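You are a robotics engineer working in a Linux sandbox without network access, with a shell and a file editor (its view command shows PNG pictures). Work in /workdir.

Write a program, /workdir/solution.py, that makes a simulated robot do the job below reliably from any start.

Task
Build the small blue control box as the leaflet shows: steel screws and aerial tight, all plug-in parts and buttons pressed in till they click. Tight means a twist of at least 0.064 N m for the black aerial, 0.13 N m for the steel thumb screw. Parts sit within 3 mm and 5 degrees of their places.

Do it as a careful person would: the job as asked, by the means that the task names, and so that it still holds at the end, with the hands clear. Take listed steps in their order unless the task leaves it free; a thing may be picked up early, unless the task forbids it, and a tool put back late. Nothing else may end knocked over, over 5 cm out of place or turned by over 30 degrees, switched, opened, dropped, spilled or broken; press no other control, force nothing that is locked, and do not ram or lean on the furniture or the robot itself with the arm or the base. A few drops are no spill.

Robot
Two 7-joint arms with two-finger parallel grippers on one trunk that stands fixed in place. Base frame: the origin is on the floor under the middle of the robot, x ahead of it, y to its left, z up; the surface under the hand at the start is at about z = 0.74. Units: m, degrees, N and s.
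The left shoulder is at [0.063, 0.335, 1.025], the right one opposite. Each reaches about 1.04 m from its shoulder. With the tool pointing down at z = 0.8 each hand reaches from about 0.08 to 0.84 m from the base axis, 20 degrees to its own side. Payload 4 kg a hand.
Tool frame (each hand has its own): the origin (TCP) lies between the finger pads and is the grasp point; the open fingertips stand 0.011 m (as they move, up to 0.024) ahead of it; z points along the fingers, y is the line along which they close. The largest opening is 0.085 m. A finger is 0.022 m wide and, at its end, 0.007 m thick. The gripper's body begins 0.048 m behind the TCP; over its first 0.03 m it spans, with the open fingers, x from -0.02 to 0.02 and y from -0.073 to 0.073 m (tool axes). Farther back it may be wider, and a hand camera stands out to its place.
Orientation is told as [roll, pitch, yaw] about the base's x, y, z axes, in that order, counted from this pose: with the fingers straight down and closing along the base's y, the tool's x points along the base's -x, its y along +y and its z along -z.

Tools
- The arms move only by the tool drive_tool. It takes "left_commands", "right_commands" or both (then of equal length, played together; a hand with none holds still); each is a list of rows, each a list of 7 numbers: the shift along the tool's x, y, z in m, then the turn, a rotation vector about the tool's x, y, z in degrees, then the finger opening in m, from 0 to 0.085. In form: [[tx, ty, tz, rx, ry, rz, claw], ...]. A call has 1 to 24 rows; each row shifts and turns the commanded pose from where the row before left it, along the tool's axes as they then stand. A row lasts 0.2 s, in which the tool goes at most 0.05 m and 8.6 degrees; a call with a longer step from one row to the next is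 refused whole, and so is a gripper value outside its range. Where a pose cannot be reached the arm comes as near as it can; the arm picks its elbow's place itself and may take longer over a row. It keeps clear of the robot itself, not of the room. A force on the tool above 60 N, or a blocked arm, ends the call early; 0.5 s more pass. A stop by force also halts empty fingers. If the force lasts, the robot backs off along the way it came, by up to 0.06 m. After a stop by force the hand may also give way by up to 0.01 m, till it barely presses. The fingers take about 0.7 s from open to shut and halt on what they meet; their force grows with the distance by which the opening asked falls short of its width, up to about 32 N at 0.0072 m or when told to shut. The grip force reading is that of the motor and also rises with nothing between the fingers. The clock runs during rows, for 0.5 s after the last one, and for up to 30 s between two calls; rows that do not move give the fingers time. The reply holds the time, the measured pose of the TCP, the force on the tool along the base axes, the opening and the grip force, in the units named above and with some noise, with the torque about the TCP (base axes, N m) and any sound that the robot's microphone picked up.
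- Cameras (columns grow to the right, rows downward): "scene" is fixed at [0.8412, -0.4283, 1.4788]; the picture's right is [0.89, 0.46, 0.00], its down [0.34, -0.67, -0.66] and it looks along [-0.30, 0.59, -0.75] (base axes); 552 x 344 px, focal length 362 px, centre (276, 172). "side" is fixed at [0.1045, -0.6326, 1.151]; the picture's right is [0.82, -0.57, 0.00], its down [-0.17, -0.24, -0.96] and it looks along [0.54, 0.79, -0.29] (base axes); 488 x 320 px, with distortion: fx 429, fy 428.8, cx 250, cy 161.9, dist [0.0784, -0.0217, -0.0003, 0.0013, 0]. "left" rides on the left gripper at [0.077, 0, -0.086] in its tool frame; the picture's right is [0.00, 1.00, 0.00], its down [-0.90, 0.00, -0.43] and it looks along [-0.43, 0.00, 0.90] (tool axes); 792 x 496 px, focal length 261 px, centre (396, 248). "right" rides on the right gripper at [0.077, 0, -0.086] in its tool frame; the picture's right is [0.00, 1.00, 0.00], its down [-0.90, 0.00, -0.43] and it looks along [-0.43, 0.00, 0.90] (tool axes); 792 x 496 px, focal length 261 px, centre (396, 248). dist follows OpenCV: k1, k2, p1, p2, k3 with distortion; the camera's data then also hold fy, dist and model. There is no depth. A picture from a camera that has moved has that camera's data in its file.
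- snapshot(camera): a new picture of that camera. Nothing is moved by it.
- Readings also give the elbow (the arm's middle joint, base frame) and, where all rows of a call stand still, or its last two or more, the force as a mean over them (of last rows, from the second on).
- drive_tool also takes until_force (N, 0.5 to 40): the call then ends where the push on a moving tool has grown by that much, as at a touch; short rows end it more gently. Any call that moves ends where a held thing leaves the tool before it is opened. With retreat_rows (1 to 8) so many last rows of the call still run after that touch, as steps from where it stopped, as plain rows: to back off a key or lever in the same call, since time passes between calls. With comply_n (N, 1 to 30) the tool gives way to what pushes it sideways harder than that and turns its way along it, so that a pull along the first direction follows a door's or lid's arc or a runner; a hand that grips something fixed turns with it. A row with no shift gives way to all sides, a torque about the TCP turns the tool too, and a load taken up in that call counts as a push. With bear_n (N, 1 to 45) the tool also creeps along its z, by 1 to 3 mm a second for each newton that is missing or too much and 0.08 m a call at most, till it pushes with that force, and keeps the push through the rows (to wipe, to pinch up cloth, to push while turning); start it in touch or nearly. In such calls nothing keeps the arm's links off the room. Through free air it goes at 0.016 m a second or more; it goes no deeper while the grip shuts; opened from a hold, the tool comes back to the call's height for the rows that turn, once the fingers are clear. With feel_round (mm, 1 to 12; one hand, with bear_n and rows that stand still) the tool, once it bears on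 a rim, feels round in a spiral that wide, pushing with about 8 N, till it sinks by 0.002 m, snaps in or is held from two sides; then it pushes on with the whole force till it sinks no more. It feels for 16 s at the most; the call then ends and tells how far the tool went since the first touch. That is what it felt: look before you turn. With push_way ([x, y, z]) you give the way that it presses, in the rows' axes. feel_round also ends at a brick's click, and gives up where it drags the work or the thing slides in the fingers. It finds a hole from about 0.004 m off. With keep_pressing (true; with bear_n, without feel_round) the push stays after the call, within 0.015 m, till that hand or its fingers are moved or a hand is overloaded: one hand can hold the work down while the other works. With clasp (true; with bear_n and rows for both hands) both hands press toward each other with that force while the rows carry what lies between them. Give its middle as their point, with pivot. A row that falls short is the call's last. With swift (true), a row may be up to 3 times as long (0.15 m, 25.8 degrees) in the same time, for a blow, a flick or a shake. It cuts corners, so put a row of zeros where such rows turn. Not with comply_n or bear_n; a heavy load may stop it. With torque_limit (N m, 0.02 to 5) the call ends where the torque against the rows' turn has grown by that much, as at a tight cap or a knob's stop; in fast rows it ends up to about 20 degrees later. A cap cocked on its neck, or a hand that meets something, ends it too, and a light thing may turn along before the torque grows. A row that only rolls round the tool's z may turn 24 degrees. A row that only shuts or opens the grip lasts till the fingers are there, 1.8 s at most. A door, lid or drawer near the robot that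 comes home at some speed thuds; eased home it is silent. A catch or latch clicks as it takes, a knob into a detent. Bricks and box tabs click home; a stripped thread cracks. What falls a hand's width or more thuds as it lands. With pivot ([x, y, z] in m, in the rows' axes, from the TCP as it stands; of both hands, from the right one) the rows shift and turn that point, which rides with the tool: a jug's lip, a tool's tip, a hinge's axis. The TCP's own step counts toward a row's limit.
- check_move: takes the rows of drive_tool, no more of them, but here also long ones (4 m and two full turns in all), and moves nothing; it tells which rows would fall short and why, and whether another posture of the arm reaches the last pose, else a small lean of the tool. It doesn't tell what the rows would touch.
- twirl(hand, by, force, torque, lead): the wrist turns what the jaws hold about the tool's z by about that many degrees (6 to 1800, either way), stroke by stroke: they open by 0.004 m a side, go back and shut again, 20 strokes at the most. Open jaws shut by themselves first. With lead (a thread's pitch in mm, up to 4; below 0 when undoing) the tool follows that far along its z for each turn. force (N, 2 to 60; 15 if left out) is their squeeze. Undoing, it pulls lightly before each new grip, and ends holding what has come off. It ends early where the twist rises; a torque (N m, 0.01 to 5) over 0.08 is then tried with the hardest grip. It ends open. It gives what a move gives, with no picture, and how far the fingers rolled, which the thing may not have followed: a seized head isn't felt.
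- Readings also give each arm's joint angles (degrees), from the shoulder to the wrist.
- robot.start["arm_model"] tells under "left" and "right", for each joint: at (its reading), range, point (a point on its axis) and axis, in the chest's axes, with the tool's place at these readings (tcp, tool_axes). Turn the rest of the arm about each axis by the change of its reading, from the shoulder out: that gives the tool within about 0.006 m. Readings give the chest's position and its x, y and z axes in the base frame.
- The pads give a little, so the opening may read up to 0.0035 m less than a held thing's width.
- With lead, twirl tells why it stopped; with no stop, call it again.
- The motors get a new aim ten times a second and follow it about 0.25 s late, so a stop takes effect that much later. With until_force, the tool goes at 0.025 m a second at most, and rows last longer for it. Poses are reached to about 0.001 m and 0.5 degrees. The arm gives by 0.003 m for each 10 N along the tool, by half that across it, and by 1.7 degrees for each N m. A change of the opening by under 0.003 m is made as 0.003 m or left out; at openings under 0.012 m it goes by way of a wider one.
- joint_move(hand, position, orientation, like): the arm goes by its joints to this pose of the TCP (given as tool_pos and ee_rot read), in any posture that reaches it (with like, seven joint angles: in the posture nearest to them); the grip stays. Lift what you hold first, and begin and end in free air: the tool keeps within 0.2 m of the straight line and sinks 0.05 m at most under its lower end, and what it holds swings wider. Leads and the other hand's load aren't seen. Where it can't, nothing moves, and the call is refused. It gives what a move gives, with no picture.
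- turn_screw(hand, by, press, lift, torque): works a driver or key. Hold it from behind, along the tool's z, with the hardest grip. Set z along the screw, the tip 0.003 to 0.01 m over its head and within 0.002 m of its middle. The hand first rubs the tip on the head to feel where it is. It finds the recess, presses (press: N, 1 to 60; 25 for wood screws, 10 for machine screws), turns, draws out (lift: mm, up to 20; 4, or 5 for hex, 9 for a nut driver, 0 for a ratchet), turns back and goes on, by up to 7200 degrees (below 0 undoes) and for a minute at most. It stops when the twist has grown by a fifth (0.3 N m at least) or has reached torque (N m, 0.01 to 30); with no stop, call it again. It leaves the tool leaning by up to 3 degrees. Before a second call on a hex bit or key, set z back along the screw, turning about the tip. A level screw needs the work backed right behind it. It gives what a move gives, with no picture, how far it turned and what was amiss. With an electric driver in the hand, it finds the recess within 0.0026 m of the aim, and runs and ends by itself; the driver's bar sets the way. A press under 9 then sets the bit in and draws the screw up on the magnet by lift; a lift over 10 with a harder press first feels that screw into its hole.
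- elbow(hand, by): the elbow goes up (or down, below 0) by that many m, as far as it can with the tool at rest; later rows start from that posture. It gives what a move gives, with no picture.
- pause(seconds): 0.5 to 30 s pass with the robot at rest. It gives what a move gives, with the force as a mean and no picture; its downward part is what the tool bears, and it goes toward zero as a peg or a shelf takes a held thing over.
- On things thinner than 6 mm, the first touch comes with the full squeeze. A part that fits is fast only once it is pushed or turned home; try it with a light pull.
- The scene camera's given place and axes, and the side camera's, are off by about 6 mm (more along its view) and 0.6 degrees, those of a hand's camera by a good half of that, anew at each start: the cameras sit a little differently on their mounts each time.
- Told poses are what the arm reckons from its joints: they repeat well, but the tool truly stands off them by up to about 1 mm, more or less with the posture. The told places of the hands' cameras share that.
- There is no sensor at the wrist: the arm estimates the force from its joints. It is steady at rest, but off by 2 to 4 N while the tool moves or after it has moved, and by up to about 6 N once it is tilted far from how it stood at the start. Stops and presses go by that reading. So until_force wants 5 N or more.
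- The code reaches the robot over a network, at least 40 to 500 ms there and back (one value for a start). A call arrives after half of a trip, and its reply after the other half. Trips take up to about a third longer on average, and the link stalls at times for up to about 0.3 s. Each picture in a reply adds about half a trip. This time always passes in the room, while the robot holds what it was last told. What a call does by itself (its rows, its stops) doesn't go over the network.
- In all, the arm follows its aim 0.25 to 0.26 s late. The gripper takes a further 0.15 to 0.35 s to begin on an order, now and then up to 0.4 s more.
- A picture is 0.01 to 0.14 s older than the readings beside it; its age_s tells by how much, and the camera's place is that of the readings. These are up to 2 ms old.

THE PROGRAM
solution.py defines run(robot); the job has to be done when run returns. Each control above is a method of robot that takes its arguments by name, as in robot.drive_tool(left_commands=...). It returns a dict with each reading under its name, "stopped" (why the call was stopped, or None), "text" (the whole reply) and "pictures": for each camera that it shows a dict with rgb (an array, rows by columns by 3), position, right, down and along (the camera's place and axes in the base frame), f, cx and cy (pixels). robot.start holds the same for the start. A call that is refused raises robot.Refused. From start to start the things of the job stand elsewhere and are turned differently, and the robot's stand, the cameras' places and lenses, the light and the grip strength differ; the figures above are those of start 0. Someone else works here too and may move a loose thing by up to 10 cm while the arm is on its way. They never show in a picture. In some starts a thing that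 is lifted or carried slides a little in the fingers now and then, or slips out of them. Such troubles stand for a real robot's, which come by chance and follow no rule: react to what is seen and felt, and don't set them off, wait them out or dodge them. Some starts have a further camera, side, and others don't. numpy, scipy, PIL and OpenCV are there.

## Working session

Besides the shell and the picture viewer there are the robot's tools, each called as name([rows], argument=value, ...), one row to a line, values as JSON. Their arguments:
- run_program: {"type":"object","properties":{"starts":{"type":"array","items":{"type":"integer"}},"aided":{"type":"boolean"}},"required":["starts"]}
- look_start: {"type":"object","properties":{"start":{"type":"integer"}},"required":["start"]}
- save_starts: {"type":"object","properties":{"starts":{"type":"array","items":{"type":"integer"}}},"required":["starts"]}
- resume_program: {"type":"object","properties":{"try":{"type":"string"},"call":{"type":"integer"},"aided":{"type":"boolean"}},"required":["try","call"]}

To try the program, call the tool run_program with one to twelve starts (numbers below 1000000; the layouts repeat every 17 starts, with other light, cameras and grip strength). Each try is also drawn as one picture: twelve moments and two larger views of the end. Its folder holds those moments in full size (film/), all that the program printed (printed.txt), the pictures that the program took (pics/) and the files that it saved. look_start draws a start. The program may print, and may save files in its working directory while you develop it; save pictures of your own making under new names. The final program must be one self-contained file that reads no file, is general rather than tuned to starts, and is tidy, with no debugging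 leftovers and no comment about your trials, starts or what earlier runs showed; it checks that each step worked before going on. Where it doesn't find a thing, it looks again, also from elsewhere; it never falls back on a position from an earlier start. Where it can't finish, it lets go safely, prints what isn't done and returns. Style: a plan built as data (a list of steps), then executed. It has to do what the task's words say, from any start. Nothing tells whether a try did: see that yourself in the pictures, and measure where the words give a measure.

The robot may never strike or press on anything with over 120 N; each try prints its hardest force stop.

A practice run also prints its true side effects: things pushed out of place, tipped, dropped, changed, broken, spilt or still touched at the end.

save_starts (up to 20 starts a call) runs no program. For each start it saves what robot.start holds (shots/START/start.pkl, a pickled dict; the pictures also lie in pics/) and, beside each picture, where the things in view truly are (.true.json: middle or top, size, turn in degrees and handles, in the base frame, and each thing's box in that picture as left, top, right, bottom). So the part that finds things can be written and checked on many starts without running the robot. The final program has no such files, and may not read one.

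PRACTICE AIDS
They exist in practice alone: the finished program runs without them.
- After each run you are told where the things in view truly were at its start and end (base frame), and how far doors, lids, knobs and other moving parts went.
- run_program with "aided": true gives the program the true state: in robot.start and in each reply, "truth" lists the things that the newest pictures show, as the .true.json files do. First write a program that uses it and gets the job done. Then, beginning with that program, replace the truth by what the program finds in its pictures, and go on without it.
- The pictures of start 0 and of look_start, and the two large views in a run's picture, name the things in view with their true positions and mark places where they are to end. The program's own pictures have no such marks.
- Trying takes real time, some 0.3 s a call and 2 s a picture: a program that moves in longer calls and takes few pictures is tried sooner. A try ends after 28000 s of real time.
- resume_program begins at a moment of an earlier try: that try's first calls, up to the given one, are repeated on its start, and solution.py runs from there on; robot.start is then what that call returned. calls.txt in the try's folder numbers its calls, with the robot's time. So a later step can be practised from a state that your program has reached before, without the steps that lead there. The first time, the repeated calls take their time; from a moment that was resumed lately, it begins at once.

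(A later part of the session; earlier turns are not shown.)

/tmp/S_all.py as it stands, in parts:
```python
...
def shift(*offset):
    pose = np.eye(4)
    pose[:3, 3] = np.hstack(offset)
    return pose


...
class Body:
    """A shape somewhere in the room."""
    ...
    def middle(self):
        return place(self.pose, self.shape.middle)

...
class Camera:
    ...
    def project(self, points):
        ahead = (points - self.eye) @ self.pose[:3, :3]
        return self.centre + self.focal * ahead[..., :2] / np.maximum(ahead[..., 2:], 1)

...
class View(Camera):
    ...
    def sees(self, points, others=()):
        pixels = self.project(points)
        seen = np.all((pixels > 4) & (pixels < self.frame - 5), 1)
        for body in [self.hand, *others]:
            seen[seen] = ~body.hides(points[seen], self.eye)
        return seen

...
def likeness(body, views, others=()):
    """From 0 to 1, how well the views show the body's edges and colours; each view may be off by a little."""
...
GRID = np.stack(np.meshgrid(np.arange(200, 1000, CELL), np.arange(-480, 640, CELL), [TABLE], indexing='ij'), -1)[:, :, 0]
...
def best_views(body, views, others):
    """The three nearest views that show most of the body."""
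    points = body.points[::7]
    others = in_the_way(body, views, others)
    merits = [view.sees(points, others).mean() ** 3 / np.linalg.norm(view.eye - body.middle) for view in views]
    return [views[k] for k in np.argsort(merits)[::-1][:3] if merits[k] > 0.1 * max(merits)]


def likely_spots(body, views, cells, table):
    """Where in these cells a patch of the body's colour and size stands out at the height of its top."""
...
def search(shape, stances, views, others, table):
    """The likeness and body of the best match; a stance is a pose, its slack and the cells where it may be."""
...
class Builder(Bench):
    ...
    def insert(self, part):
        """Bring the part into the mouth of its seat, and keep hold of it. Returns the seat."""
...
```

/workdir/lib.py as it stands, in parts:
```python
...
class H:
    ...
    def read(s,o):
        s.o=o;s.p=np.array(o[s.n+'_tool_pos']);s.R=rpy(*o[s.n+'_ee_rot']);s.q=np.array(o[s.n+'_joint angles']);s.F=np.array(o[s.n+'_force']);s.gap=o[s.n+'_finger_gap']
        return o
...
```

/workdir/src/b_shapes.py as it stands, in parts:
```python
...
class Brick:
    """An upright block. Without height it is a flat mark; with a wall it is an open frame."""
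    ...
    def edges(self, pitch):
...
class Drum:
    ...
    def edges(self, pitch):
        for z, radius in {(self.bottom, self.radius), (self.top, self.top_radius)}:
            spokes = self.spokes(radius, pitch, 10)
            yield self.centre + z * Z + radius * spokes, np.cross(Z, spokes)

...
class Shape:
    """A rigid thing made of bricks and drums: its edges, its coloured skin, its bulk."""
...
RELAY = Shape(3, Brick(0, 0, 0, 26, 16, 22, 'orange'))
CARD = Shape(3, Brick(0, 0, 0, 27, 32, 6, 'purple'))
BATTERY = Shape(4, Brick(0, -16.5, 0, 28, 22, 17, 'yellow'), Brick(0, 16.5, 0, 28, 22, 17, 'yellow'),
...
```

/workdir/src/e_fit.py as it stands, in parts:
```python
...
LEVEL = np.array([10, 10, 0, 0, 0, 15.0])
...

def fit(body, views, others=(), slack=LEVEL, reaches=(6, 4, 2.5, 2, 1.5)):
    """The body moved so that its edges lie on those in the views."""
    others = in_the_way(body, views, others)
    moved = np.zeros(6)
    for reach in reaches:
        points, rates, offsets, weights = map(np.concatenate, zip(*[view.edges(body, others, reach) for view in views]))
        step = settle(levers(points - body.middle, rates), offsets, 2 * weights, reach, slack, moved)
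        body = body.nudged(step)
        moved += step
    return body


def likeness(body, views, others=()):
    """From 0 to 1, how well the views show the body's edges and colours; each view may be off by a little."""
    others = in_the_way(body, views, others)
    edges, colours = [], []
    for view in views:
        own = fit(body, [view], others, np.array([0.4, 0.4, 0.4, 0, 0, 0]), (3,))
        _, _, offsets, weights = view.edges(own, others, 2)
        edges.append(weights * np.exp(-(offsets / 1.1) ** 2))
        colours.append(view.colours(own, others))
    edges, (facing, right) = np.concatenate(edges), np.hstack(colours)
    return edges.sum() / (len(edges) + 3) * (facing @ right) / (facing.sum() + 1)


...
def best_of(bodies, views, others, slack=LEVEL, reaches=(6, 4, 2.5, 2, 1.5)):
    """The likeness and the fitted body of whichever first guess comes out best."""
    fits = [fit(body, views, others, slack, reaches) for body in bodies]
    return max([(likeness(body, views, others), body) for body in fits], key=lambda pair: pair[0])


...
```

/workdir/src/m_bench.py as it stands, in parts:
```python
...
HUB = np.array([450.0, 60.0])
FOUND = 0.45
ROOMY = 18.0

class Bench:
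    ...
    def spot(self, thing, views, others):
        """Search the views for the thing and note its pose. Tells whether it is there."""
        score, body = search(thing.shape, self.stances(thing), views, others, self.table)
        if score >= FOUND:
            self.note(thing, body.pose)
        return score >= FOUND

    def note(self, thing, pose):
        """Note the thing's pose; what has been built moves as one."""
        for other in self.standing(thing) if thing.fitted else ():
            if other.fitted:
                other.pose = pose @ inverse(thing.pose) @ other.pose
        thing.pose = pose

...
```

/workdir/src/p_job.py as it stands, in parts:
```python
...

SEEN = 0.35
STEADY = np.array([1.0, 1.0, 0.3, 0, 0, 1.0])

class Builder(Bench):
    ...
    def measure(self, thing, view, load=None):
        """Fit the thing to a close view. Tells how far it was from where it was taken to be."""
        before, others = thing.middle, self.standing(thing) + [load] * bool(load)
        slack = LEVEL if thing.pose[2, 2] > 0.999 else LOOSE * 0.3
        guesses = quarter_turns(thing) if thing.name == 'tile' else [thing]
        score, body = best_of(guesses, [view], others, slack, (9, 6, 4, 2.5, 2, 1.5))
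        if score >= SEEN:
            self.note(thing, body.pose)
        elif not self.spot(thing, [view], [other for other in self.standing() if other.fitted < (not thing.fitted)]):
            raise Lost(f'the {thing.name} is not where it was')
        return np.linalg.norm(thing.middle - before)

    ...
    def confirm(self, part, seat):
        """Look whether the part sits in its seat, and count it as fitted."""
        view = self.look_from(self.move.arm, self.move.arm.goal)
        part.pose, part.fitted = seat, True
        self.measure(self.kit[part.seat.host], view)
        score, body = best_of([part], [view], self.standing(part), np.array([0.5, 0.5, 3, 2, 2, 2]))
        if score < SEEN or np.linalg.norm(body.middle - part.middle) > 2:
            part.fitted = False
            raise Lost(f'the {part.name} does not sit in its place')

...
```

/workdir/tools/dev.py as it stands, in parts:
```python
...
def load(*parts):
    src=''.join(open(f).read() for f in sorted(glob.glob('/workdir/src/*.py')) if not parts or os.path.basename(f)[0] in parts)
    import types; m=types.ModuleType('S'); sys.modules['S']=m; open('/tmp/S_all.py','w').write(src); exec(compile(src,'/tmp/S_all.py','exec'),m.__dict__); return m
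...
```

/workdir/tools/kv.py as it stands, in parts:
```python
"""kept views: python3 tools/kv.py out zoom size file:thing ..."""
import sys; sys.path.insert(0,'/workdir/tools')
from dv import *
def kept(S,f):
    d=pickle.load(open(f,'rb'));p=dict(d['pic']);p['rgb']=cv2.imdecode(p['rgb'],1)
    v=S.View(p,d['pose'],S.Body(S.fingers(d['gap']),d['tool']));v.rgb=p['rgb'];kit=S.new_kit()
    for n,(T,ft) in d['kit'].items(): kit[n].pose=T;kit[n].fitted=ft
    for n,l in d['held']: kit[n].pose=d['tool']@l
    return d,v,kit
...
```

View /workdir/view/a.png

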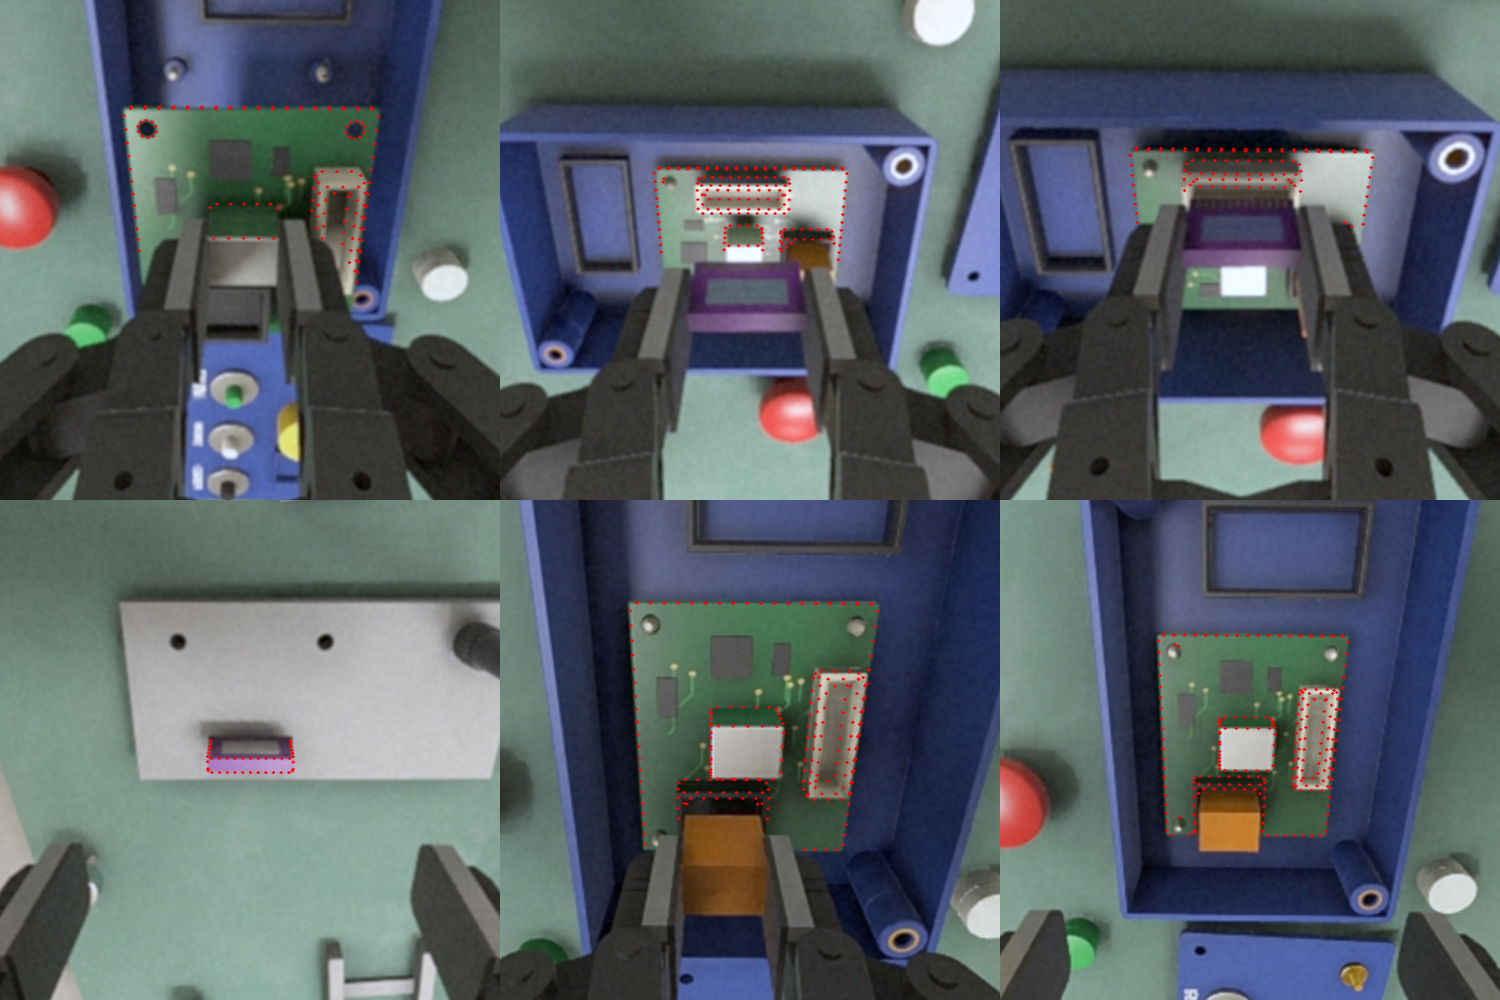

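```bash
cd /workdir && cat > /tmp/c.py <<'E'
import sys; sys.path.insert(0,'/workdir/tools')
from kv import *
S=load()
K=[kept(S,f) for f in sorted(glob.glob('runs/022_start17/v*survey2.pkl'))];V=[k[1] for k in K];kit=K[0][2]
box=kit['box'];tab=np.ones(S.GRID.shape[:2],bool)
print(len(V),S.likely_spots(S.Body(S.BOX,S.shift(0,0,740)),V,tab,tab))
for oth in([],[kit['board'],kit['relay']]):
    near=S.best_views(box,V,oth);print([V.index(v) for v in near],S.likeness(box,near,oth),[round(S.likeness(box,[v],oth),2) for v in V])
print(S.search(S.BOX,[(S.shift(0,0,740),S.LEVEL,tab)],V,[],tab)[0])
K=[kept(S,f) for f in sorted(glob.glob('runs/022_start17/v*survey1.pkl'))];V=[k[1] for k in K]
_,poses=pickle.load(open('runs/022_start17/bench1.pkl','rb'))
rows=[]
for n,sh in(('card',S.CARD),('battery',S.BATTERY),('relay',S.RELAY)):
    b=S.Body(sh,poses[n]);r=[]
    for v in V:
        c=v.project(b.middle)
        if v.sees(b.middle[None])[0]:
            r.append(cv2.resize(cv2.getRectSubPix(v.rgb[:,:,::-1].copy(),(60,60),tuple(map(float,c))),(200,200),interpolation=cv2.INTER_CUBIC))
    rows.append(np.hstack((r+[r[0]*0]*7)[:7]))
cv2.imwrite('view/a.png',np.vstack(rows))
E
python3 /tmp/c.py
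```

```text
12 [[ 604.  112.  740.]
 [ 612.  -28.  740.]
 [ 620. -152.  740.]
 [ 824.  -56.  740.]
 [ 816.  104.  740.]]
[6, 2, 5] 0.34986742077412214 [np.float64(0.0), np.float64(0.22), np.float64(0.37), np.float64(0.33), np.float64(0.15), np.float64(0.35), np.float64(0.33), np.float64(0.0), np.float64(0.0), np.float64(0.49), np.float64(0.49), np.float64(0.57)]
[6, 2, 5] 0.5801265807330892 [np.float64(0.0), np.float64(0.33), np.float64(0.6), np.float64(0.57), np.float64(0.19), np.float64(0.58), np.float64(0.55), np.float64(0.0), np.float64(0.0), np.float64(0.71), np.float64(0.74), np.float64(0.74)]
0.3720007524976418
```

View /workdir/view/a.png

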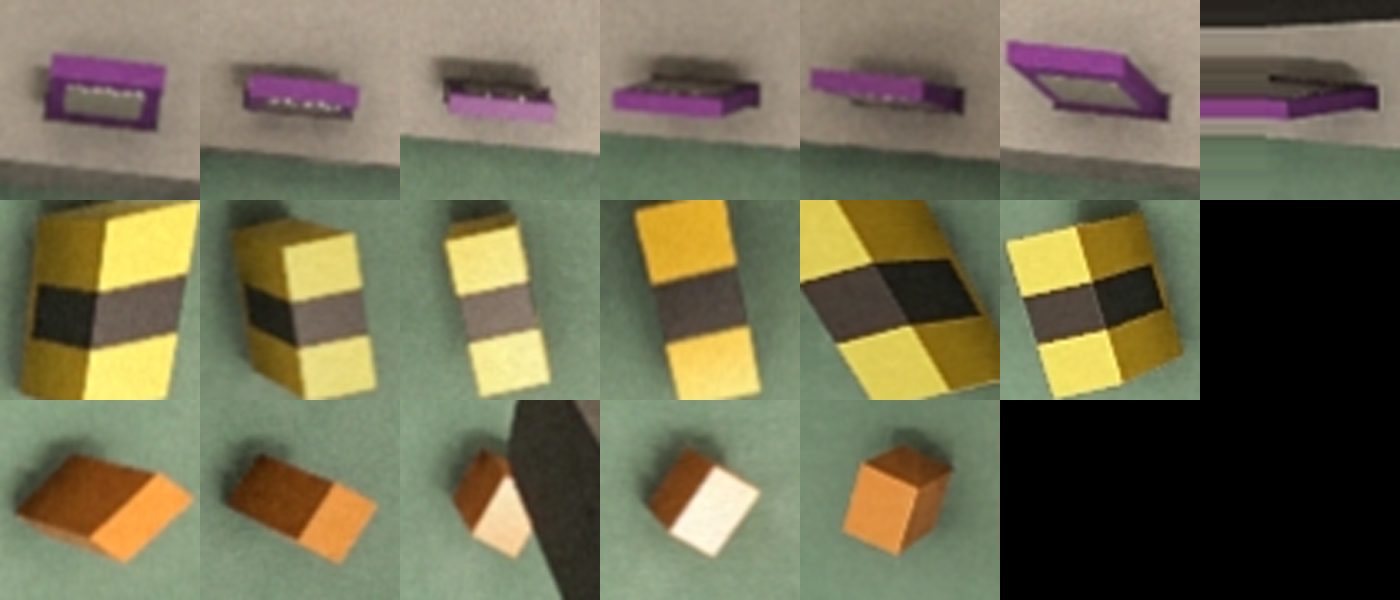

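```bash
cd /workdir && cat > tools/ed.py <<'E'
def sub(f,a,b):
    f='/workdir/'+f;s=open(f).read(); assert a in s,(f,a); open(f,'w').write(s.replace(a,b))
E
python3 - <<'E'
import sys; sys.path.insert(0,'/workdir/tools')
from ed import sub
sub('src/e_fit.py','''    return edges.sum() / (len(edges) + 3) * (facing @ right) / (facing.sum() + 1)''','''    return edges.sum() / (len(edges) + 3) * (leniency + (1 - leniency) * (facing @ right) / (facing.sum() + 1))''')
sub('src/e_fit.py','def likeness(body, views, others=()):','def likeness(body, views, others=(), leniency=0.0):')
sub('src/e_fit.py','slack=LEVEL, reaches=(6, 4, 2.5, 2, 1.5)):\n    """The likeness and','slack=LEVEL, reaches=(6, 4, 2.5, 2, 1.5), leniency=0.0):\n    """The likeness and')
sub('src/e_fit.py','[(likeness(body, views, others), body)','[(likeness(body, views, others, leniency), body)')
sub('src/p_job.py','(9, 6, 4, 2.5, 2, 1.5))','(9, 6, 4, 2.5, 2, 1.5), GLARE)')
sub('src/p_job.py','np.array([0.5, 0.5, 3, 2, 2, 2]))','np.array([0.5, 0.5, 3, 2, 2, 2]), leniency=GLARE)')
sub('src/p_job.py','SEEN = 0.35','SEEN = 0.35\nGLARE = 0.5')
sub('src/m_bench.py','''        if score >= FOUND:
            self.note(thing, body.pose)
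        return score >= FOUND''','''        found = score >= (0.28 if thing.shape.size > 80 else 0.45)
        if found:
            self.note(thing, body.pose)
        return found''')
sub('src/m_bench.py','FOUND = 0.45\n','')
sub('src/b_shapes.py',"CARD = Shape(3, Brick(0, 0, 0, 27, 32, 6, 'purple'))","CARD = Shape(3, Brick(0, 0, 0, 27, 32, 6, 'purple'), Brick(0, 0, 10, 22, 22, 6.8, 'any'))")
E
python3 tools/kv.py a 5 500 022_start17/v091:card 022_start17/v099:card 022_start17/v02?_survey1:card; python3 tools/build.py tools/tail_log.py
```

```text
022_start17/v091:card 0.62 edges 0.68 colours 1.00 [0.79 0.32 0.  ]
022_start17/v099:card 0.65 edges 0.71 colours 1.00 [-1.12  0.1   0.  ]
1479 linesTraceback (most recent call last):
  File "/workdir/tools/kv.py", line 14, in <module>
    oth=[x for x in kit.values() if x is not t and x.pose is not None];b=S.fit(t,[v],oth,S.LEVEL,(9,6,4,2.5,2,1.5))
                                                                         ~~~~~^^^^^^^^^^^^^^^^^^^^^^^^^^^^^^^^^^^^^
  File "/tmp/S_all.py", line 521, in fit
    others = in_the_way(body, views, others)
  File "/tmp/S_all.py", line 514, in in_the_way
    lines = np.vstack([np.linspace(body.middle, view.eye, 12) for view in views])
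                                   ^^^^^^^^^^^
  File "/tmp/S_all.py", line 299, in middle
    return place(self.pose, self.shape.middle)
  File "/tmp/S_all.py", line 61, in place
    return points @ pose[:3, :3].T + pose[:3, 3]
                    ~~~~^^^^^^^^
TypeError: 'NoneType' object is not subscriptable
```

View /workdir/view/a.png

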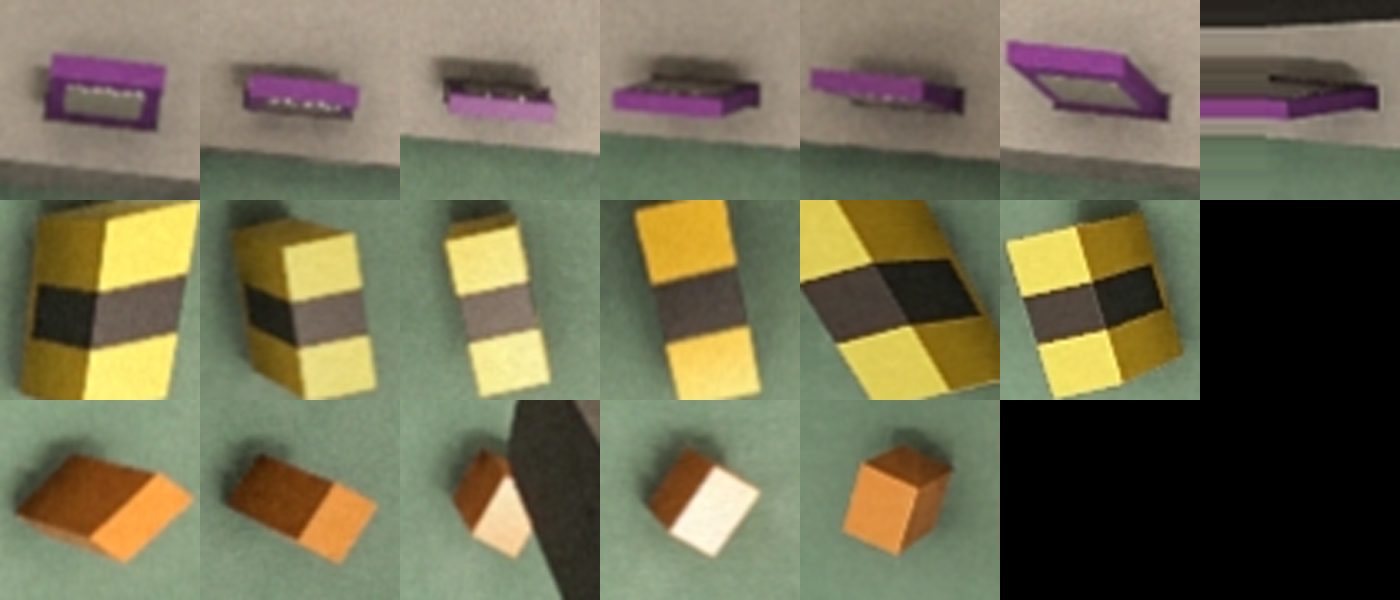

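```bash
cd /workdir && python3 tools/kv.py a 4 400 022_start17/v091:card 022_start17/v099:card
```

```text
022_start17/v091:card 0.62 edges 0.68 colours 1.00 [0.79 0.32 0.  ]
022_start17/v099:card 0.65 edges 0.71 colours 1.00 [-1.12  0.1   0.  ]
```

View /workdir/view/a.png

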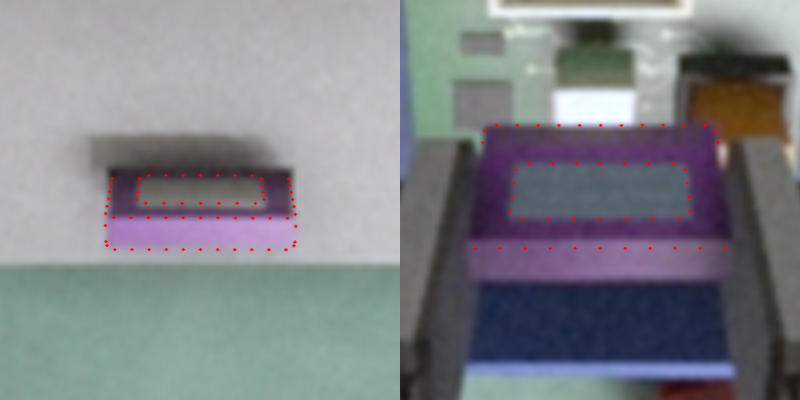

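run_program(starts=[17,21,26,31], aided=true)

```text
start 17: the program ran to its end; ended at 915 s after 418 calls; force stops 0; side effects: none; picture: runs/023_start17/film.png
truly, at the start (base frame, m): blue control box middle [0.6, 0.059, 0.762], turned -88.0 degrees; circuit board middle [0.435, 0.255, 0.75], turned 138.0 degrees; blue box lid middle [0.622, -0.136, 0.756], turned -91.0 degrees; orange relay middle [0.408, 0.013, 0.753], turned -117.0 degrees; radio card middle [0.694, 0.285, 0.759], turned -95.0 degrees; battery pack middle [0.455, 0.112, 0.754], turned -77.0 degrees; steel thumb screw middle [0.522, 0.33, 0.752], turned -149.0 degrees; steel thumb screw middle [0.633, 0.369, 0.752], turned 15.0 degrees; marker tile middle [0.737, 0.082, 0.747], turned -90.0 degrees; green run button middle [0.515, -0.066, 0.747], turned -106.0 degrees; white home button middle [0.695, -0.023, 0.747], turned -151.0 degrees; black grip button middle [0.459, 0.172, 0.747], turned -23.0 degrees; red stop mushroom middle [0.495, 0.016, 0.754], turned -73.0 degrees; black aerial middle [0.729, 0.199, 0.791], turned -95.0 degrees; board rest middle [0.53, 0.225, 0.746], turned -90.0 degrees; brass pinion middle [0.525, -0.345, 0.75], turned -90.0 degrees
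truly, at the end (base frame, m): blue control box middle [0.603, 0.057, 0.762], turned -90.0 degrees; circuit board middle [0.599, 0.041, 0.762], turned -90.0 degrees; blue box lid middle [0.603, 0.057, 0.794], turned -91.0 degrees; orange relay middle [0.591, 0.016, 0.77], turned -90.0 degrees; radio card middle [0.624, 0.045, 0.769], turned -91.0 degrees; battery pack middle [0.609, 0.109, 0.76], turned -90.0 degrees; steel thumb screw middle [0.646, -0.012, 0.79], turned 149.0 degrees; steel thumb screw middle [0.633, -0.061, 0.747], turned -7.0 degrees; marker tile middle [0.737, 0.082, 0.747], turned -90.0 degrees; green run button middle [0.515, -0.066, 0.747], turned -106.0 degrees; white home button middle [0.695, -0.023, 0.747], turned -151.0 degrees; black grip button middle [0.459, 0.172, 0.747], turned -23.0 degrees; red stop mushroom middle [0.495, 0.016, 0.754], turned -73.0 degrees; black aerial middle [0.729, 0.199, 0.791], turned -95.0 degrees; gripper motor middle [0.525, -0.42, 0.764], turned -82.0 degrees; brass pinion middle [0.525, -0.345, 0.75], turned -90.0 degrees
first screw: the first screw did not come tight
first screw: the first screw did not come tight
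first screw: the first screw is not to be seen
first screw: the first screw is not to be seen
first screw: the first screw is not to be seen
first screw: the first screw is not to be seen
Not done: first screw, second screw, tile, green button, white button, black button, mushroom, aerial

start 21: the program ran to its end; ended at 717 s after 408 calls; force stops 0; side effects: none; picture: runs/023_start21/film.png
truly, at the start (base frame, m): blue control box middle [0.738, 0.147, 0.762], turned 89.0 degrees; circuit board middle [0.521, 0.254, 0.75], turned -39.0 degrees; blue box lid middle [0.775, -0.075, 0.756], turned -73.0 degrees; orange relay middle [0.611, 0.121, 0.753], turned 127.0 degrees; radio card middle [0.773, 0.414, 0.759], turned -101.0 degrees; battery pack middle [0.656, 0.442, 0.754], turned -31.0 degrees; steel thumb screw middle [0.569, 0.117, 0.752], turned 55.0 degrees; steel thumb screw middle [0.742, 0.263, 0.752], turned 126.0 degrees; marker tile middle [0.583, 0.007, 0.747], turned -153.0 degrees; green run button middle [0.506, -0.087, 0.747], turned -177.0 degrees; white home button middle [0.614, 0.234, 0.747], turned -23.0 degrees; black grip button middle [0.556, 0.064, 0.747], turned -158.0 degrees; red stop mushroom middle [0.616, -0.179, 0.754], turned -118.0 degrees; black aerial middle [0.798, 0.324, 0.791], turned -101.0 degrees; brass pinion middle [0.625, -0.245, 0.75], turned -90.0 degrees; board rest middle [0.63, 0.325, 0.746], turned -90.0 degrees
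truly, at the end (base frame, m): blue control box middle [0.44, 0.061, 0.762], turned 90.0 degrees; circuit board middle [0.444, 0.077, 0.762], turned 90.0 degrees; blue box lid middle [0.445, 0.293, 0.756], turned -8.0 degrees; orange relay middle [0.452, 0.102, 0.77], turned 90.0 degrees; radio card middle [0.419, 0.073, 0.769], turned -90.0 degrees; battery pack middle [0.434, 0.009, 0.76], turned -90.0 degrees; steel thumb screw middle [0.569, 0.117, 0.752], turned 55.0 degrees; steel thumb screw middle [0.742, 0.263, 0.752], turned 126.0 degrees; marker tile middle [0.583, 0.007, 0.747], turned -153.0 degrees; green run button middle [0.506, -0.087, 0.747], turned -177.0 degrees; white home button middle [0.614, 0.234, 0.747], turned -23.0 degrees; black grip button middle [0.556, 0.064, 0.747], turned -158.0 degrees; red stop mushroom middle [0.616, -0.179, 0.754], turned -118.0 degrees; black aerial middle [0.798, 0.324, 0.791], turned -101.0 degrees; marker plate middle [0.595, -0.402, 0.774], turned -90.0 degrees; marker plate holder middle [0.595, -0.402, 0.747], turned -90.0 degrees
board: the fingers did not close on the board
lid: the lid slipped out of the fingers
lid: the box is not where it was
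lid: the box is not where it was
lid: the box is not where it was
lid: the box is not where it was
lid: the lid slipped out of the fingers
Not done: lid, first screw, second screw, tile, green button, white button, black button, mushroom, aerial

start 26: the program ran to its end; ended at 463 s after 279 calls; force stops 0; side effects: none; picture: runs/023_start26/film.png
truly, at the start (base frame, m): blue control box middle [0.567, 0.075, 0.762], turned -174.0 degrees; circuit board middle [0.729, 0.008, 0.75], turned 14.0 degrees; blue box lid middle [0.675, -0.161, 0.756], turned -101.0 degrees; orange relay middle [0.464, 0.181, 0.753], turned -16.0 degrees; radio card middle [0.692, 0.243, 0.759], turned -87.0 degrees; battery pack middle [0.607, 0.341, 0.754], turned 3.0 degrees; steel thumb screw middle [0.683, 0.096, 0.752], turned 27.0 degrees; steel thumb screw middle [0.642, 0.191, 0.752], turned -90.0 degrees; marker tile middle [0.417, 0.053, 0.747], turned 134.0 degrees; green run button middle [0.731, 0.108, 0.747], turned -128.0 degrees; white home button middle [0.488, -0.096, 0.747], turned -161.0 degrees; black grip button middle [0.506, -0.169, 0.747], turned 37.0 degrees; red stop mushroom middle [0.562, -0.149, 0.754], turned -5.0 degrees; black aerial middle [0.739, 0.163, 0.791], turned -87.0 degrees; brass pinion middle [0.525, -0.345, 0.75], turned -90.0 degrees; toothed jaw middle [0.601, -0.357, 0.773], turned -85.0 degrees
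truly, at the end (base frame, m): blue control box middle [0.567, 0.075, 0.762], turned -174.0 degrees; circuit board middle [0.55, 0.077, 0.762], turned -174.0 degrees; blue box lid middle [0.675, -0.161, 0.756], turned -101.0 degrees; orange relay middle [0.542, 0.057, 0.771], turned -116.0 degrees; radio card middle [0.692, 0.243, 0.759], turned -87.0 degrees; battery pack middle [0.607, 0.341, 0.754], turned 3.0 degrees; steel thumb screw middle [0.683, 0.096, 0.752], turned 27.0 degrees; steel thumb screw middle [0.642, 0.191, 0.752], turned -90.0 degrees; marker tile middle [0.417, 0.053, 0.747], turned 134.0 degrees; green run button middle [0.731, 0.108, 0.747], turned -128.0 degrees; white home button middle [0.488, -0.096, 0.747], turned -161.0 degrees; black grip button middle [0.506, -0.169, 0.747], turned 37.0 degrees; red stop mushroom middle [0.562, -0.149, 0.754], turned -5.0 degrees; black aerial middle [0.739, 0.163, 0.791], turned -87.0 degrees; marker plate middle [0.495, -0.502, 0.774], turned -90.0 degrees; gripper motor middle [0.525, -0.42, 0.764], turned -82.0 degrees
relay: the relay slipped out of the fingers
relay: the relay is not to be seen
relay: the relay is not to be seen
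relay: the relay is not to be seen
relay: the relay is not to be seen
relay: the relay is not to be seen
Not done: relay, card, battery, lid, first screw, second screw, tile, green button, white button, black button, mushroom, aerial

start 31: the program ran to its end; ended at 592 s after 365 calls; force stops 0; side effects: cb lid is still touched; picture: runs/023_start31/film.png
truly, at the start (base frame, m): blue control box middle [0.643, 0.199, 0.762], turned 176.0 degrees; circuit board middle [0.369, 0.211, 0.75], turned 161.0 degrees; blue box lid middle [0.72, -0.118, 0.756], turned 98.0 degrees; orange relay middle [0.529, 0.381, 0.753], turned 73.0 degrees; radio card middle [0.713, 0.412, 0.759], turned -120.0 degrees; battery pack middle [0.493, 0.132, 0.754], turned -130.0 degrees; steel thumb screw middle [0.806, 0.303, 0.752], turned -64.0 degrees; steel thumb screw middle [0.589, 0.449, 0.752], turned 129.0 degrees; marker tile middle [0.452, 0.043, 0.747], turned 82.0 degrees; green run button middle [0.494, -0.003, 0.747], turned -105.0 degrees; white home button middle [0.624, 0.068, 0.747], turned -114.0 degrees; black grip button middle [0.522, -0.118, 0.747], turned 102.0 degrees; red stop mushroom middle [0.593, 0.011, 0.754], turned 117.0 degrees; black aerial middle [0.707, 0.32, 0.791], turned -120.0 degrees; board rest middle [0.456, 0.203, 0.746], turned -92.0 degrees; small parts holder middle [0.716, 0.378, 0.751], turned -120.0 degrees
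truly, at the end (base frame, m): blue control box middle [0.643, 0.198, 0.762], turned 176.0 degrees; circuit board middle [0.628, 0.203, 0.762], turned 176.0 degrees; blue box lid middle [0.25, 0.308, 0.98], turned 165.0 degrees; orange relay middle [0.604, 0.212, 0.77], turned -4.0 degrees; radio card middle [0.63, 0.177, 0.769], turned 176.0 degrees; battery pack middle [0.695, 0.189, 0.76], turned 176.0 degrees; steel thumb screw middle [0.806, 0.303, 0.752], turned -64.0 degrees; steel thumb screw middle [0.589, 0.449, 0.752], turned 129.0 degrees; marker tile middle [0.452, 0.043, 0.747], turned 82.0 degrees; green run button middle [0.494, -0.003, 0.747], turned -105.0 degrees; white home button middle [0.624, 0.068, 0.747], turned -114.0 degrees; black grip button middle [0.522, -0.118, 0.747], turned 102.0 degrees; red stop mushroom middle [0.593, 0.011, 0.754], turned 117.0 degrees; black aerial middle [0.707, 0.32, 0.791], turned -120.0 degrees; board rest middle [0.456, 0.203, 0.746], turned -92.0 degrees; marker plate middle [0.545, -0.402, 0.774], turned -90.0 degrees
lid: the box is not where it was
lid: the box is not where it was
lid: the box is not to be seen
lid: the box is not where it was
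lid: the box is not where it was
lid: the box is not to be seen
Not done: lid, first screw, second screw, tile, green button, white button, black button, mushroom, aerial
```

```bash
cd /workdir && c(){ sed -e 's/left_mean force: [^/]*\/ //; s/right_mean force: [^/]*\/ //; s/\(left\|right\) joints allow[^/]*//' | cut -c1-230; }; echo 17; sed -n '/STEP card/,$p' runs/023_start17/log.txt | c | head -75; echo 21; cat runs/023_start21/log.txt | c | sed -n '1,14p;/STEP lid/,$p' | head -50; echo 26;  sed -n '/STEP relay/,$p' runs/023_start26/log.txt | c | head -12
```

```text
17
[87 160] STEP card
[87 160]  take card left w 32 lean 0 at (693 286 760) cost 7.6
[91 169]   measure card 0.63 moved 0.9 err(-0.5 0.8 0.0 -0.8) tilt 0
[96 178]   gap 31.8
[99 182]   measure board 0.56 moved 1.5 err(-0.7 1.5 0.0 -0.2) tilt 0
[100 184]   load (0.0 -1.1 0.1) (0.0 -0.0 0.7) gap 31.8 0.61 err(-1.6 0.1 -0.4 -0.2) tilt 0
[102 186]   measure board 0.44 moved 0.3 err(-0.8 1.8 0.0 -0.6) tilt 0
[103 187]   load (-0.2 -1.1 0.1) (0.0 -0.0 0.8) gap 31.8 0.57 err(-1.0 0.2 0.2 -0.7) tilt 0
[104 190]     drive_tool {'until_force': 6} z 798.0 gap 31.8 F (-0.5 1.6 -1.1) | / stopped in row 11 (left hand): the force on the tool changed by as much as was asked; the commanded pose now lies on the row's line, as far along a
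[105 191]     drive_tool {'until_force': 6} z 797.8 gap 31.8 F (-1.0 1.7 -2.0) | / stopped in row 5 (left hand): the force on the tool changed by as much as was asked; the commanded pose now lies on the row's line, as far along as
[105 191]   inserted, height 4.8
[106 193]     drive_tool {'bear_n': 16} z 792.7 gap 31.8 F (-6.2 4.3 15.0) | / heard: snap
[106 193]   let go, height -0.3
[112 199]   measure board 0.57 moved 0.9 err(-0.8 0.9 0.0 -0.6) tilt 0
[112 199]   confirm 0.77 (-0.2 0.6 -0.3) err(-0.8 -0.4 0.0 0.4) tilt 0
[112 199] STEP battery
[112 199]  take battery left w 50 lean 0 at (454 113 754) cost 8.3
[115 205]   measure battery 0.75 moved 0.3 err(-0.4 1.0 0.0 -0.5) tilt 0
[120 214]   gap 50.0
[123 218]   measure box 0.73 moved 0.8 err(-1.0 1.0 0.0 -0.7) tilt 0
[124 220]   load (1.2 0.0 -0.1) (0.0 -0.0 -0.2) gap 50.0 0.61 err(-0.5 1.2 -0.5 -0.8) tilt 0
[126 222]   measure box 0.68 moved 0.7 err(-0.5 0.5 0.0 -0.4) tilt 0
[127 223]   load (1.3 -0.0 -0.2) (0.0 -0.0 -0.3) gap 50.0 0.61 err(-0.1 1.5 -1.4 -0.9) tilt 0
[128 225]     drive_tool {'until_force': 6} z 784.5 gap 50.0 F (-0.4 1.6 -0.5) | / stopped in row 9 (left hand): the force on the tool changed by as much as was asked; the commanded pose now lies on the row's line, as far along as
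[129 227]     drive_tool {'until_force': 6} z 784.5 gap 50.0 F (-0.6 1.0 -0.5) | / stopped in row 5 (left hand): the force on the tool changed by as much as was asked; the commanded pose now lies on the row's line, as far along as
[129 227]   inserted, height 5.6
[130 229]     drive_tool {'bear_n': 20} z 778.0 gap 50.0 F (-7.7 4.3 17.9) | / heard: snap
[130 229]   let go, height -0.9
[136 235]   measure box 0.78 moved 0.7 err(-1.0 0.9 0.0 -0.6) tilt 0
[136 235]   confirm 0.84 (0.0 0.2 0.3) err(-0.3 0.1 0.0 -0.6) tilt 0
[136 235] STEP lid
[136 235]  take lid right w 38 lean 0 at (621 -136 756) cost 3.6
[140 245]   measure lid 0.77 moved 0.1 err(-0.7 0.4 0.0 -0.1) tilt 0
[145 254]   gap 38.1
[148 258]   measure box 0.65 moved 1.0 err(-0.6 0.0 0.0 -0.1) tilt 0
[149 261]   load (0.3 0.2 -0.9) (-0.0 -0.0 -0.2) gap 38.1 0.66 err(0.5 -0.4 2.5 0.4) tilt 0
[151 262]   measure box 0.74 moved 2.1 err(-0.7 -2.1 0.0 -0.1) tilt 0
[152 263]   load (0.1 -0.0 -1.8) (-0.0 -0.0 -0.2) gap 38.1 0.71 err(0.4 0.2 1.9 0.4) tilt 1
[153 266]     drive_tool {'until_force': 6} z 821.5 gap 38.1 F (0.0 1.6 -1.1) | / stopped in row 9 (right hand): the force on the tool changed by as much as was asked; the commanded pose now lies on the row's line, as far along as
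[154 268]     drive_tool {'until_force': 6} z 821.4 gap 38.1 F (-0.5 1.4 2.1) | / stopped in row 6 (right hand): the force on the tool changed by as much as was asked; the commanded pose now lies on the row's line, as far along as
[155 278]     drive_tool {'bear_n': 9, 'feel_round': 3} z 815.8 gap 38.1 F (0.3 -0.2 2.4) | / the right tool went since the first touch: [0.0024, 0.0037, -0.0055] / stopped in row 5 (right hand): it sank and 
[155 278]   inserted, height 1.8
[155 278]   let go, height 1.8
[161 284]   measure box 0.73 moved 5.1 err(-1.0 0.9 0.0 0.1) tilt 0
[161 284]   confirm 0.80 (0.5 -1.3 0.7) err(-1.0 0.9 0.0 0.1) tilt 0
[161 284] STEP first screw
[161 284]  take first screw left w 18 lean 0 at (522 331 752) cost 3.5
[165 294]   measure first screw 0.48 moved 0.3 err(-0.5 0.9 0.0 0.0) tilt 0
[170 303]   gap 17.8
[173 308]   measure lid 0.79 moved 1.2 err(0.0 0.1 0.0 -0.4) tilt 0
[174 310]   load (-0.9 -0.1 0.0) (0.0 0.0 -0.0) gap 17.8 0.60 err(-0.7 -0.1 -0.7 0.0) tilt 1
[176 312]   measure lid 0.76 moved 0.3 err(-0.2 0.1 0.0 -0.5) tilt 0
[177 313]   load (-0.9 -0.1 0.0) (-0.0 0.0 -0.0) gap 17.8 0.63 err(-0.7 0.6 -0.2 0.0) tilt 1
[178 316]     drive_tool {'until_force': 6} z 822.6 gap 17.8 F (-0.5 1.4 -0.6) | / stopped in row 14 (left hand): the force on the tool changed by as much as was asked; the commanded pose now lies on the row's line, as far along a
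[179 318]     drive_tool {'until_force': 6} z 822.6 gap 17.8 F (-0.5 1.3 -0.5) | / stopped in row 6 (left hand): the force on the tool changed by as much as was asked; the commanded pose now lies on the row's line, as far along as
[179 318]   inserted, height 4.6
[180 382]     twirl {'by': 1500, 'force': 15, 'torque': 0.045, 'lead': 0.8} z 819.3 gap 28.0 F (-2.0 1.7 -1.6) | fingers rolled: 890.0 / strokes: 6
[181 454]     twirl {'by': 1500, 'force': 15, 'torque': 0.045, 'lead': 0.8} z 816.0 gap 28.0 F (-0.8 0.7 -0.4) | fingers rolled: 900.0 / strokes: 6
[182 502]     twirl {'by': 1500, 'force': 15, 'torque': 0.045, 'lead': 0.8} z 815.1 gap 28.0 F (-1.1 -0.1 -1.0) | fingers rolled: 361.0 / strokes: 5 / stopped: the twist at the wrist rose to the torque asked for
[183 509]     twirl {'by': 50, 'force': 15, 'torque': 0.2, 'lead': 0.8} z 815.0 gap 27.6 F (-0.2 0.1 -1.3) | fingers rolled: 50.0 / strokes: 1
[184 517]     twirl {'by': 50, 'force': 15, 'torque': 0.2, 'lead': 0.8} z 815.5 gap 26.9 F (0.2 0.6 -0.9) | fingers rolled: 50.0 / strokes: 1
[185 526]     twirl {'by': 50, 'force': 15, 'torque': 0.2, 'lead': 0.8} z 815.1 gap 28.0 F (0.1 0.8 -1.0) | fingers rolled: 50.0 / strokes: 1
[186 540]     twirl {'by': 50, 'force': 15, 'torque': 0.2, 'lead': 0.8} z 815.0 gap 28.0 F (0.4 0.6 -2.2) | fingers rolled: 50.0 / strokes: 1
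[186 540]   let go, height -3.0
[229 595] stock: missing ['second screw']
[229 595]  take first screw left w 18 lean 0 at (633 369 752) cost 6.0
[233 616]   measure first screw 0.73 moved 0.9 err(-1.1 0.3 0.0 0.0) tilt 0
[238 624]   gap 17.8
[241 629]   measure lid 0.67 moved 0.2 err(-0.1 0.6 0.0 -0.2) tilt 0
[242 631]   load (-0.1 0.6 0.0) (-0.0 -0.0 0.0) gap 17.8 0.45 err(-0.6 0.4 -0.3 0.0) tilt 1
[244 632]   measure lid 0.65 moved 0.3 err(0.0 0.4 0.0 -0.3) tilt 0
[245 634]   load (-0.2 0.7 0.0) (-0.0 -0.0 0.0) gap 17.5 0.34 err(-1.2 0.5 0.7 0.0) tilt 2
[246 636]   inserted, height 14.4
[247 653]     twirl {'by': 1500, 'force': 15, 'torque': 0.045, 'lead': 0.8} z 823.5 gap 26.9 F (-1.2 0.8 -1.6) | fingers rolled: 21.0 / strokes: 2 / stopped: the twist at the wrist rose to the torque asked for
[248 670]     twirl {'by': 50, 'force': 15, 'torque': 0.2, 'lead': 0.8} z 826.3 gap 0.0 F (0.6 0.1 -0.9) | fingers rolled: 31.0 / strokes: 1 / stopped: the grip shut on nothing
21
[0 0] STEP box
[40 61] stock: missing []
[40 61]  take box left w 3 lean 0 at (738 146 762) cost 7.0
[44 91]   measure box 0.77 moved 0.3 err(-0.1 -0.6 0.0 -0.2) tilt 0
[49 100]   gap 3.0
[52 108]   let go, height 0.3
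[58 115]   measure box 0.79 moved 0.4 err(-0.2 0.3 0.0 0.2) tilt 0
[58 115] STEP board
[58 115]  take board left w 20 lean 0 at (521 254 750) cost 4.8
[61 119]   measure board 0.75 moved 0.3 err(-0.7 0.2 0.0 -0.5) tilt 0
[66 128] TROUBLE in take the fingers did not close on the board score 0.75
[66 128] TROUBLE in insert the fingers did not close on the board score 0.75
[107 179] stock: missing []
[107 179]  take board left w 20 lean 0 at (507 206 750) cost 5.0
[202 356] STEP lid
[202 356]  take lid right w 38 lean 15 at (774 -75 756) cost 9.9
[206 368]   measure lid 0.70 moved 0.5 err(-0.3 0.4 0.0 0.3) tilt 0
[211 377]   gap 37.7
[212 381]     joint_move {'position': [0.4261345929987683, 0.053998872163652976, 0.875794356263072], 'orientation': [0.0, 15.000000000000009, -29.826338093643734]} z 845.4 gap 0.0 F (-1.2 -1.3 1.3) | stopped (right hand): the held
[212 381] TROUBLE in travel the lid slipped out of the fingers score 0.70
[212 381] TROUBLE in insert the lid slipped out of the fingers score 0.70
[253 434] stock: missing []
[253 434]  take lid left w 38 lean 15 at (699 -5 756) cost 5.7
[257 456]   measure lid 0.78 moved 0.3 err(-0.8 -0.0 0.0 -0.2) tilt 0
[262 466]   gap 38.1
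[265 474] TROUBLE in measure the box is not where it was score 0.06
[265 474] TROUBLE in insert the box is not where it was score 0.06
[305 529] stock: missing ['rest', 'tile', 'white button', 'black button', 'first screw', 'second screw']
[309 554] TROUBLE in measure the box is not where it was score 0.06
[309 554] TROUBLE in insert the box is not where it was score 0.06
[349 607] stock: missing ['tile', 'white button', 'black button', 'first screw', 'second screw']
[353 624] TROUBLE in measure the box is not where it was score 0.08
[353 624] TROUBLE in insert the box is not where it was score 0.08
[393 675] stock: missing ['rest', 'tile', 'white button', 'black button', 'first screw', 'second screw']
[397 697] TROUBLE in measure the box is not where it was score 0.11
[397 697] TROUBLE in insert the box is not where it was score 0.11
[404 712]     joint_move {'position': [0.49, 0.31, 0.92], 'orientation': [0.0, 20.000000000000004, 180.0]} z 915.0 gap 0.0 F (-1.2 0.4 1.5) | heard: thud / stopped (left hand): the held thing left the tool; the commanded pose is n
[404 712] TROUBLE in travel the lid slipped out of the fingers score 0.11
[408 717] END real 635 cpu 96
26
[64 121] STEP relay
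[64 121]  take relay left w 22 lean 0 at (463 181 753) cost 3.6
[68 133]   measure relay 0.88 moved 0.2 err(-1.2 0.4 0.0 0.0) tilt 0
[73 142]   gap 22.0
[74 144]     joint_move {'position': [0.5254052666740069, 0.08193156556275802, 0.8538447299369524], 'orientation': [0.0, 0.0, -173.70312903440572]} z 850.9 gap 0.0 F (-3.8 -1.7 1.2) | stopped (left hand): the held thing left the t
[74 144] TROUBLE in travel the relay slipped out of the fingers score 0.88
[74 144] TROUBLE in insert the relay slipped out of the fingers score 0.88
[115 192] stock: missing ['relay']
[115 192] TROUBLE in insert the relay is not to be seen score 0.68
[155 252] stock: missing ['relay']
[155 252] TROUBLE in insert the relay is not to be seen score 0.73
[195 316] stock: missing ['relay']
```

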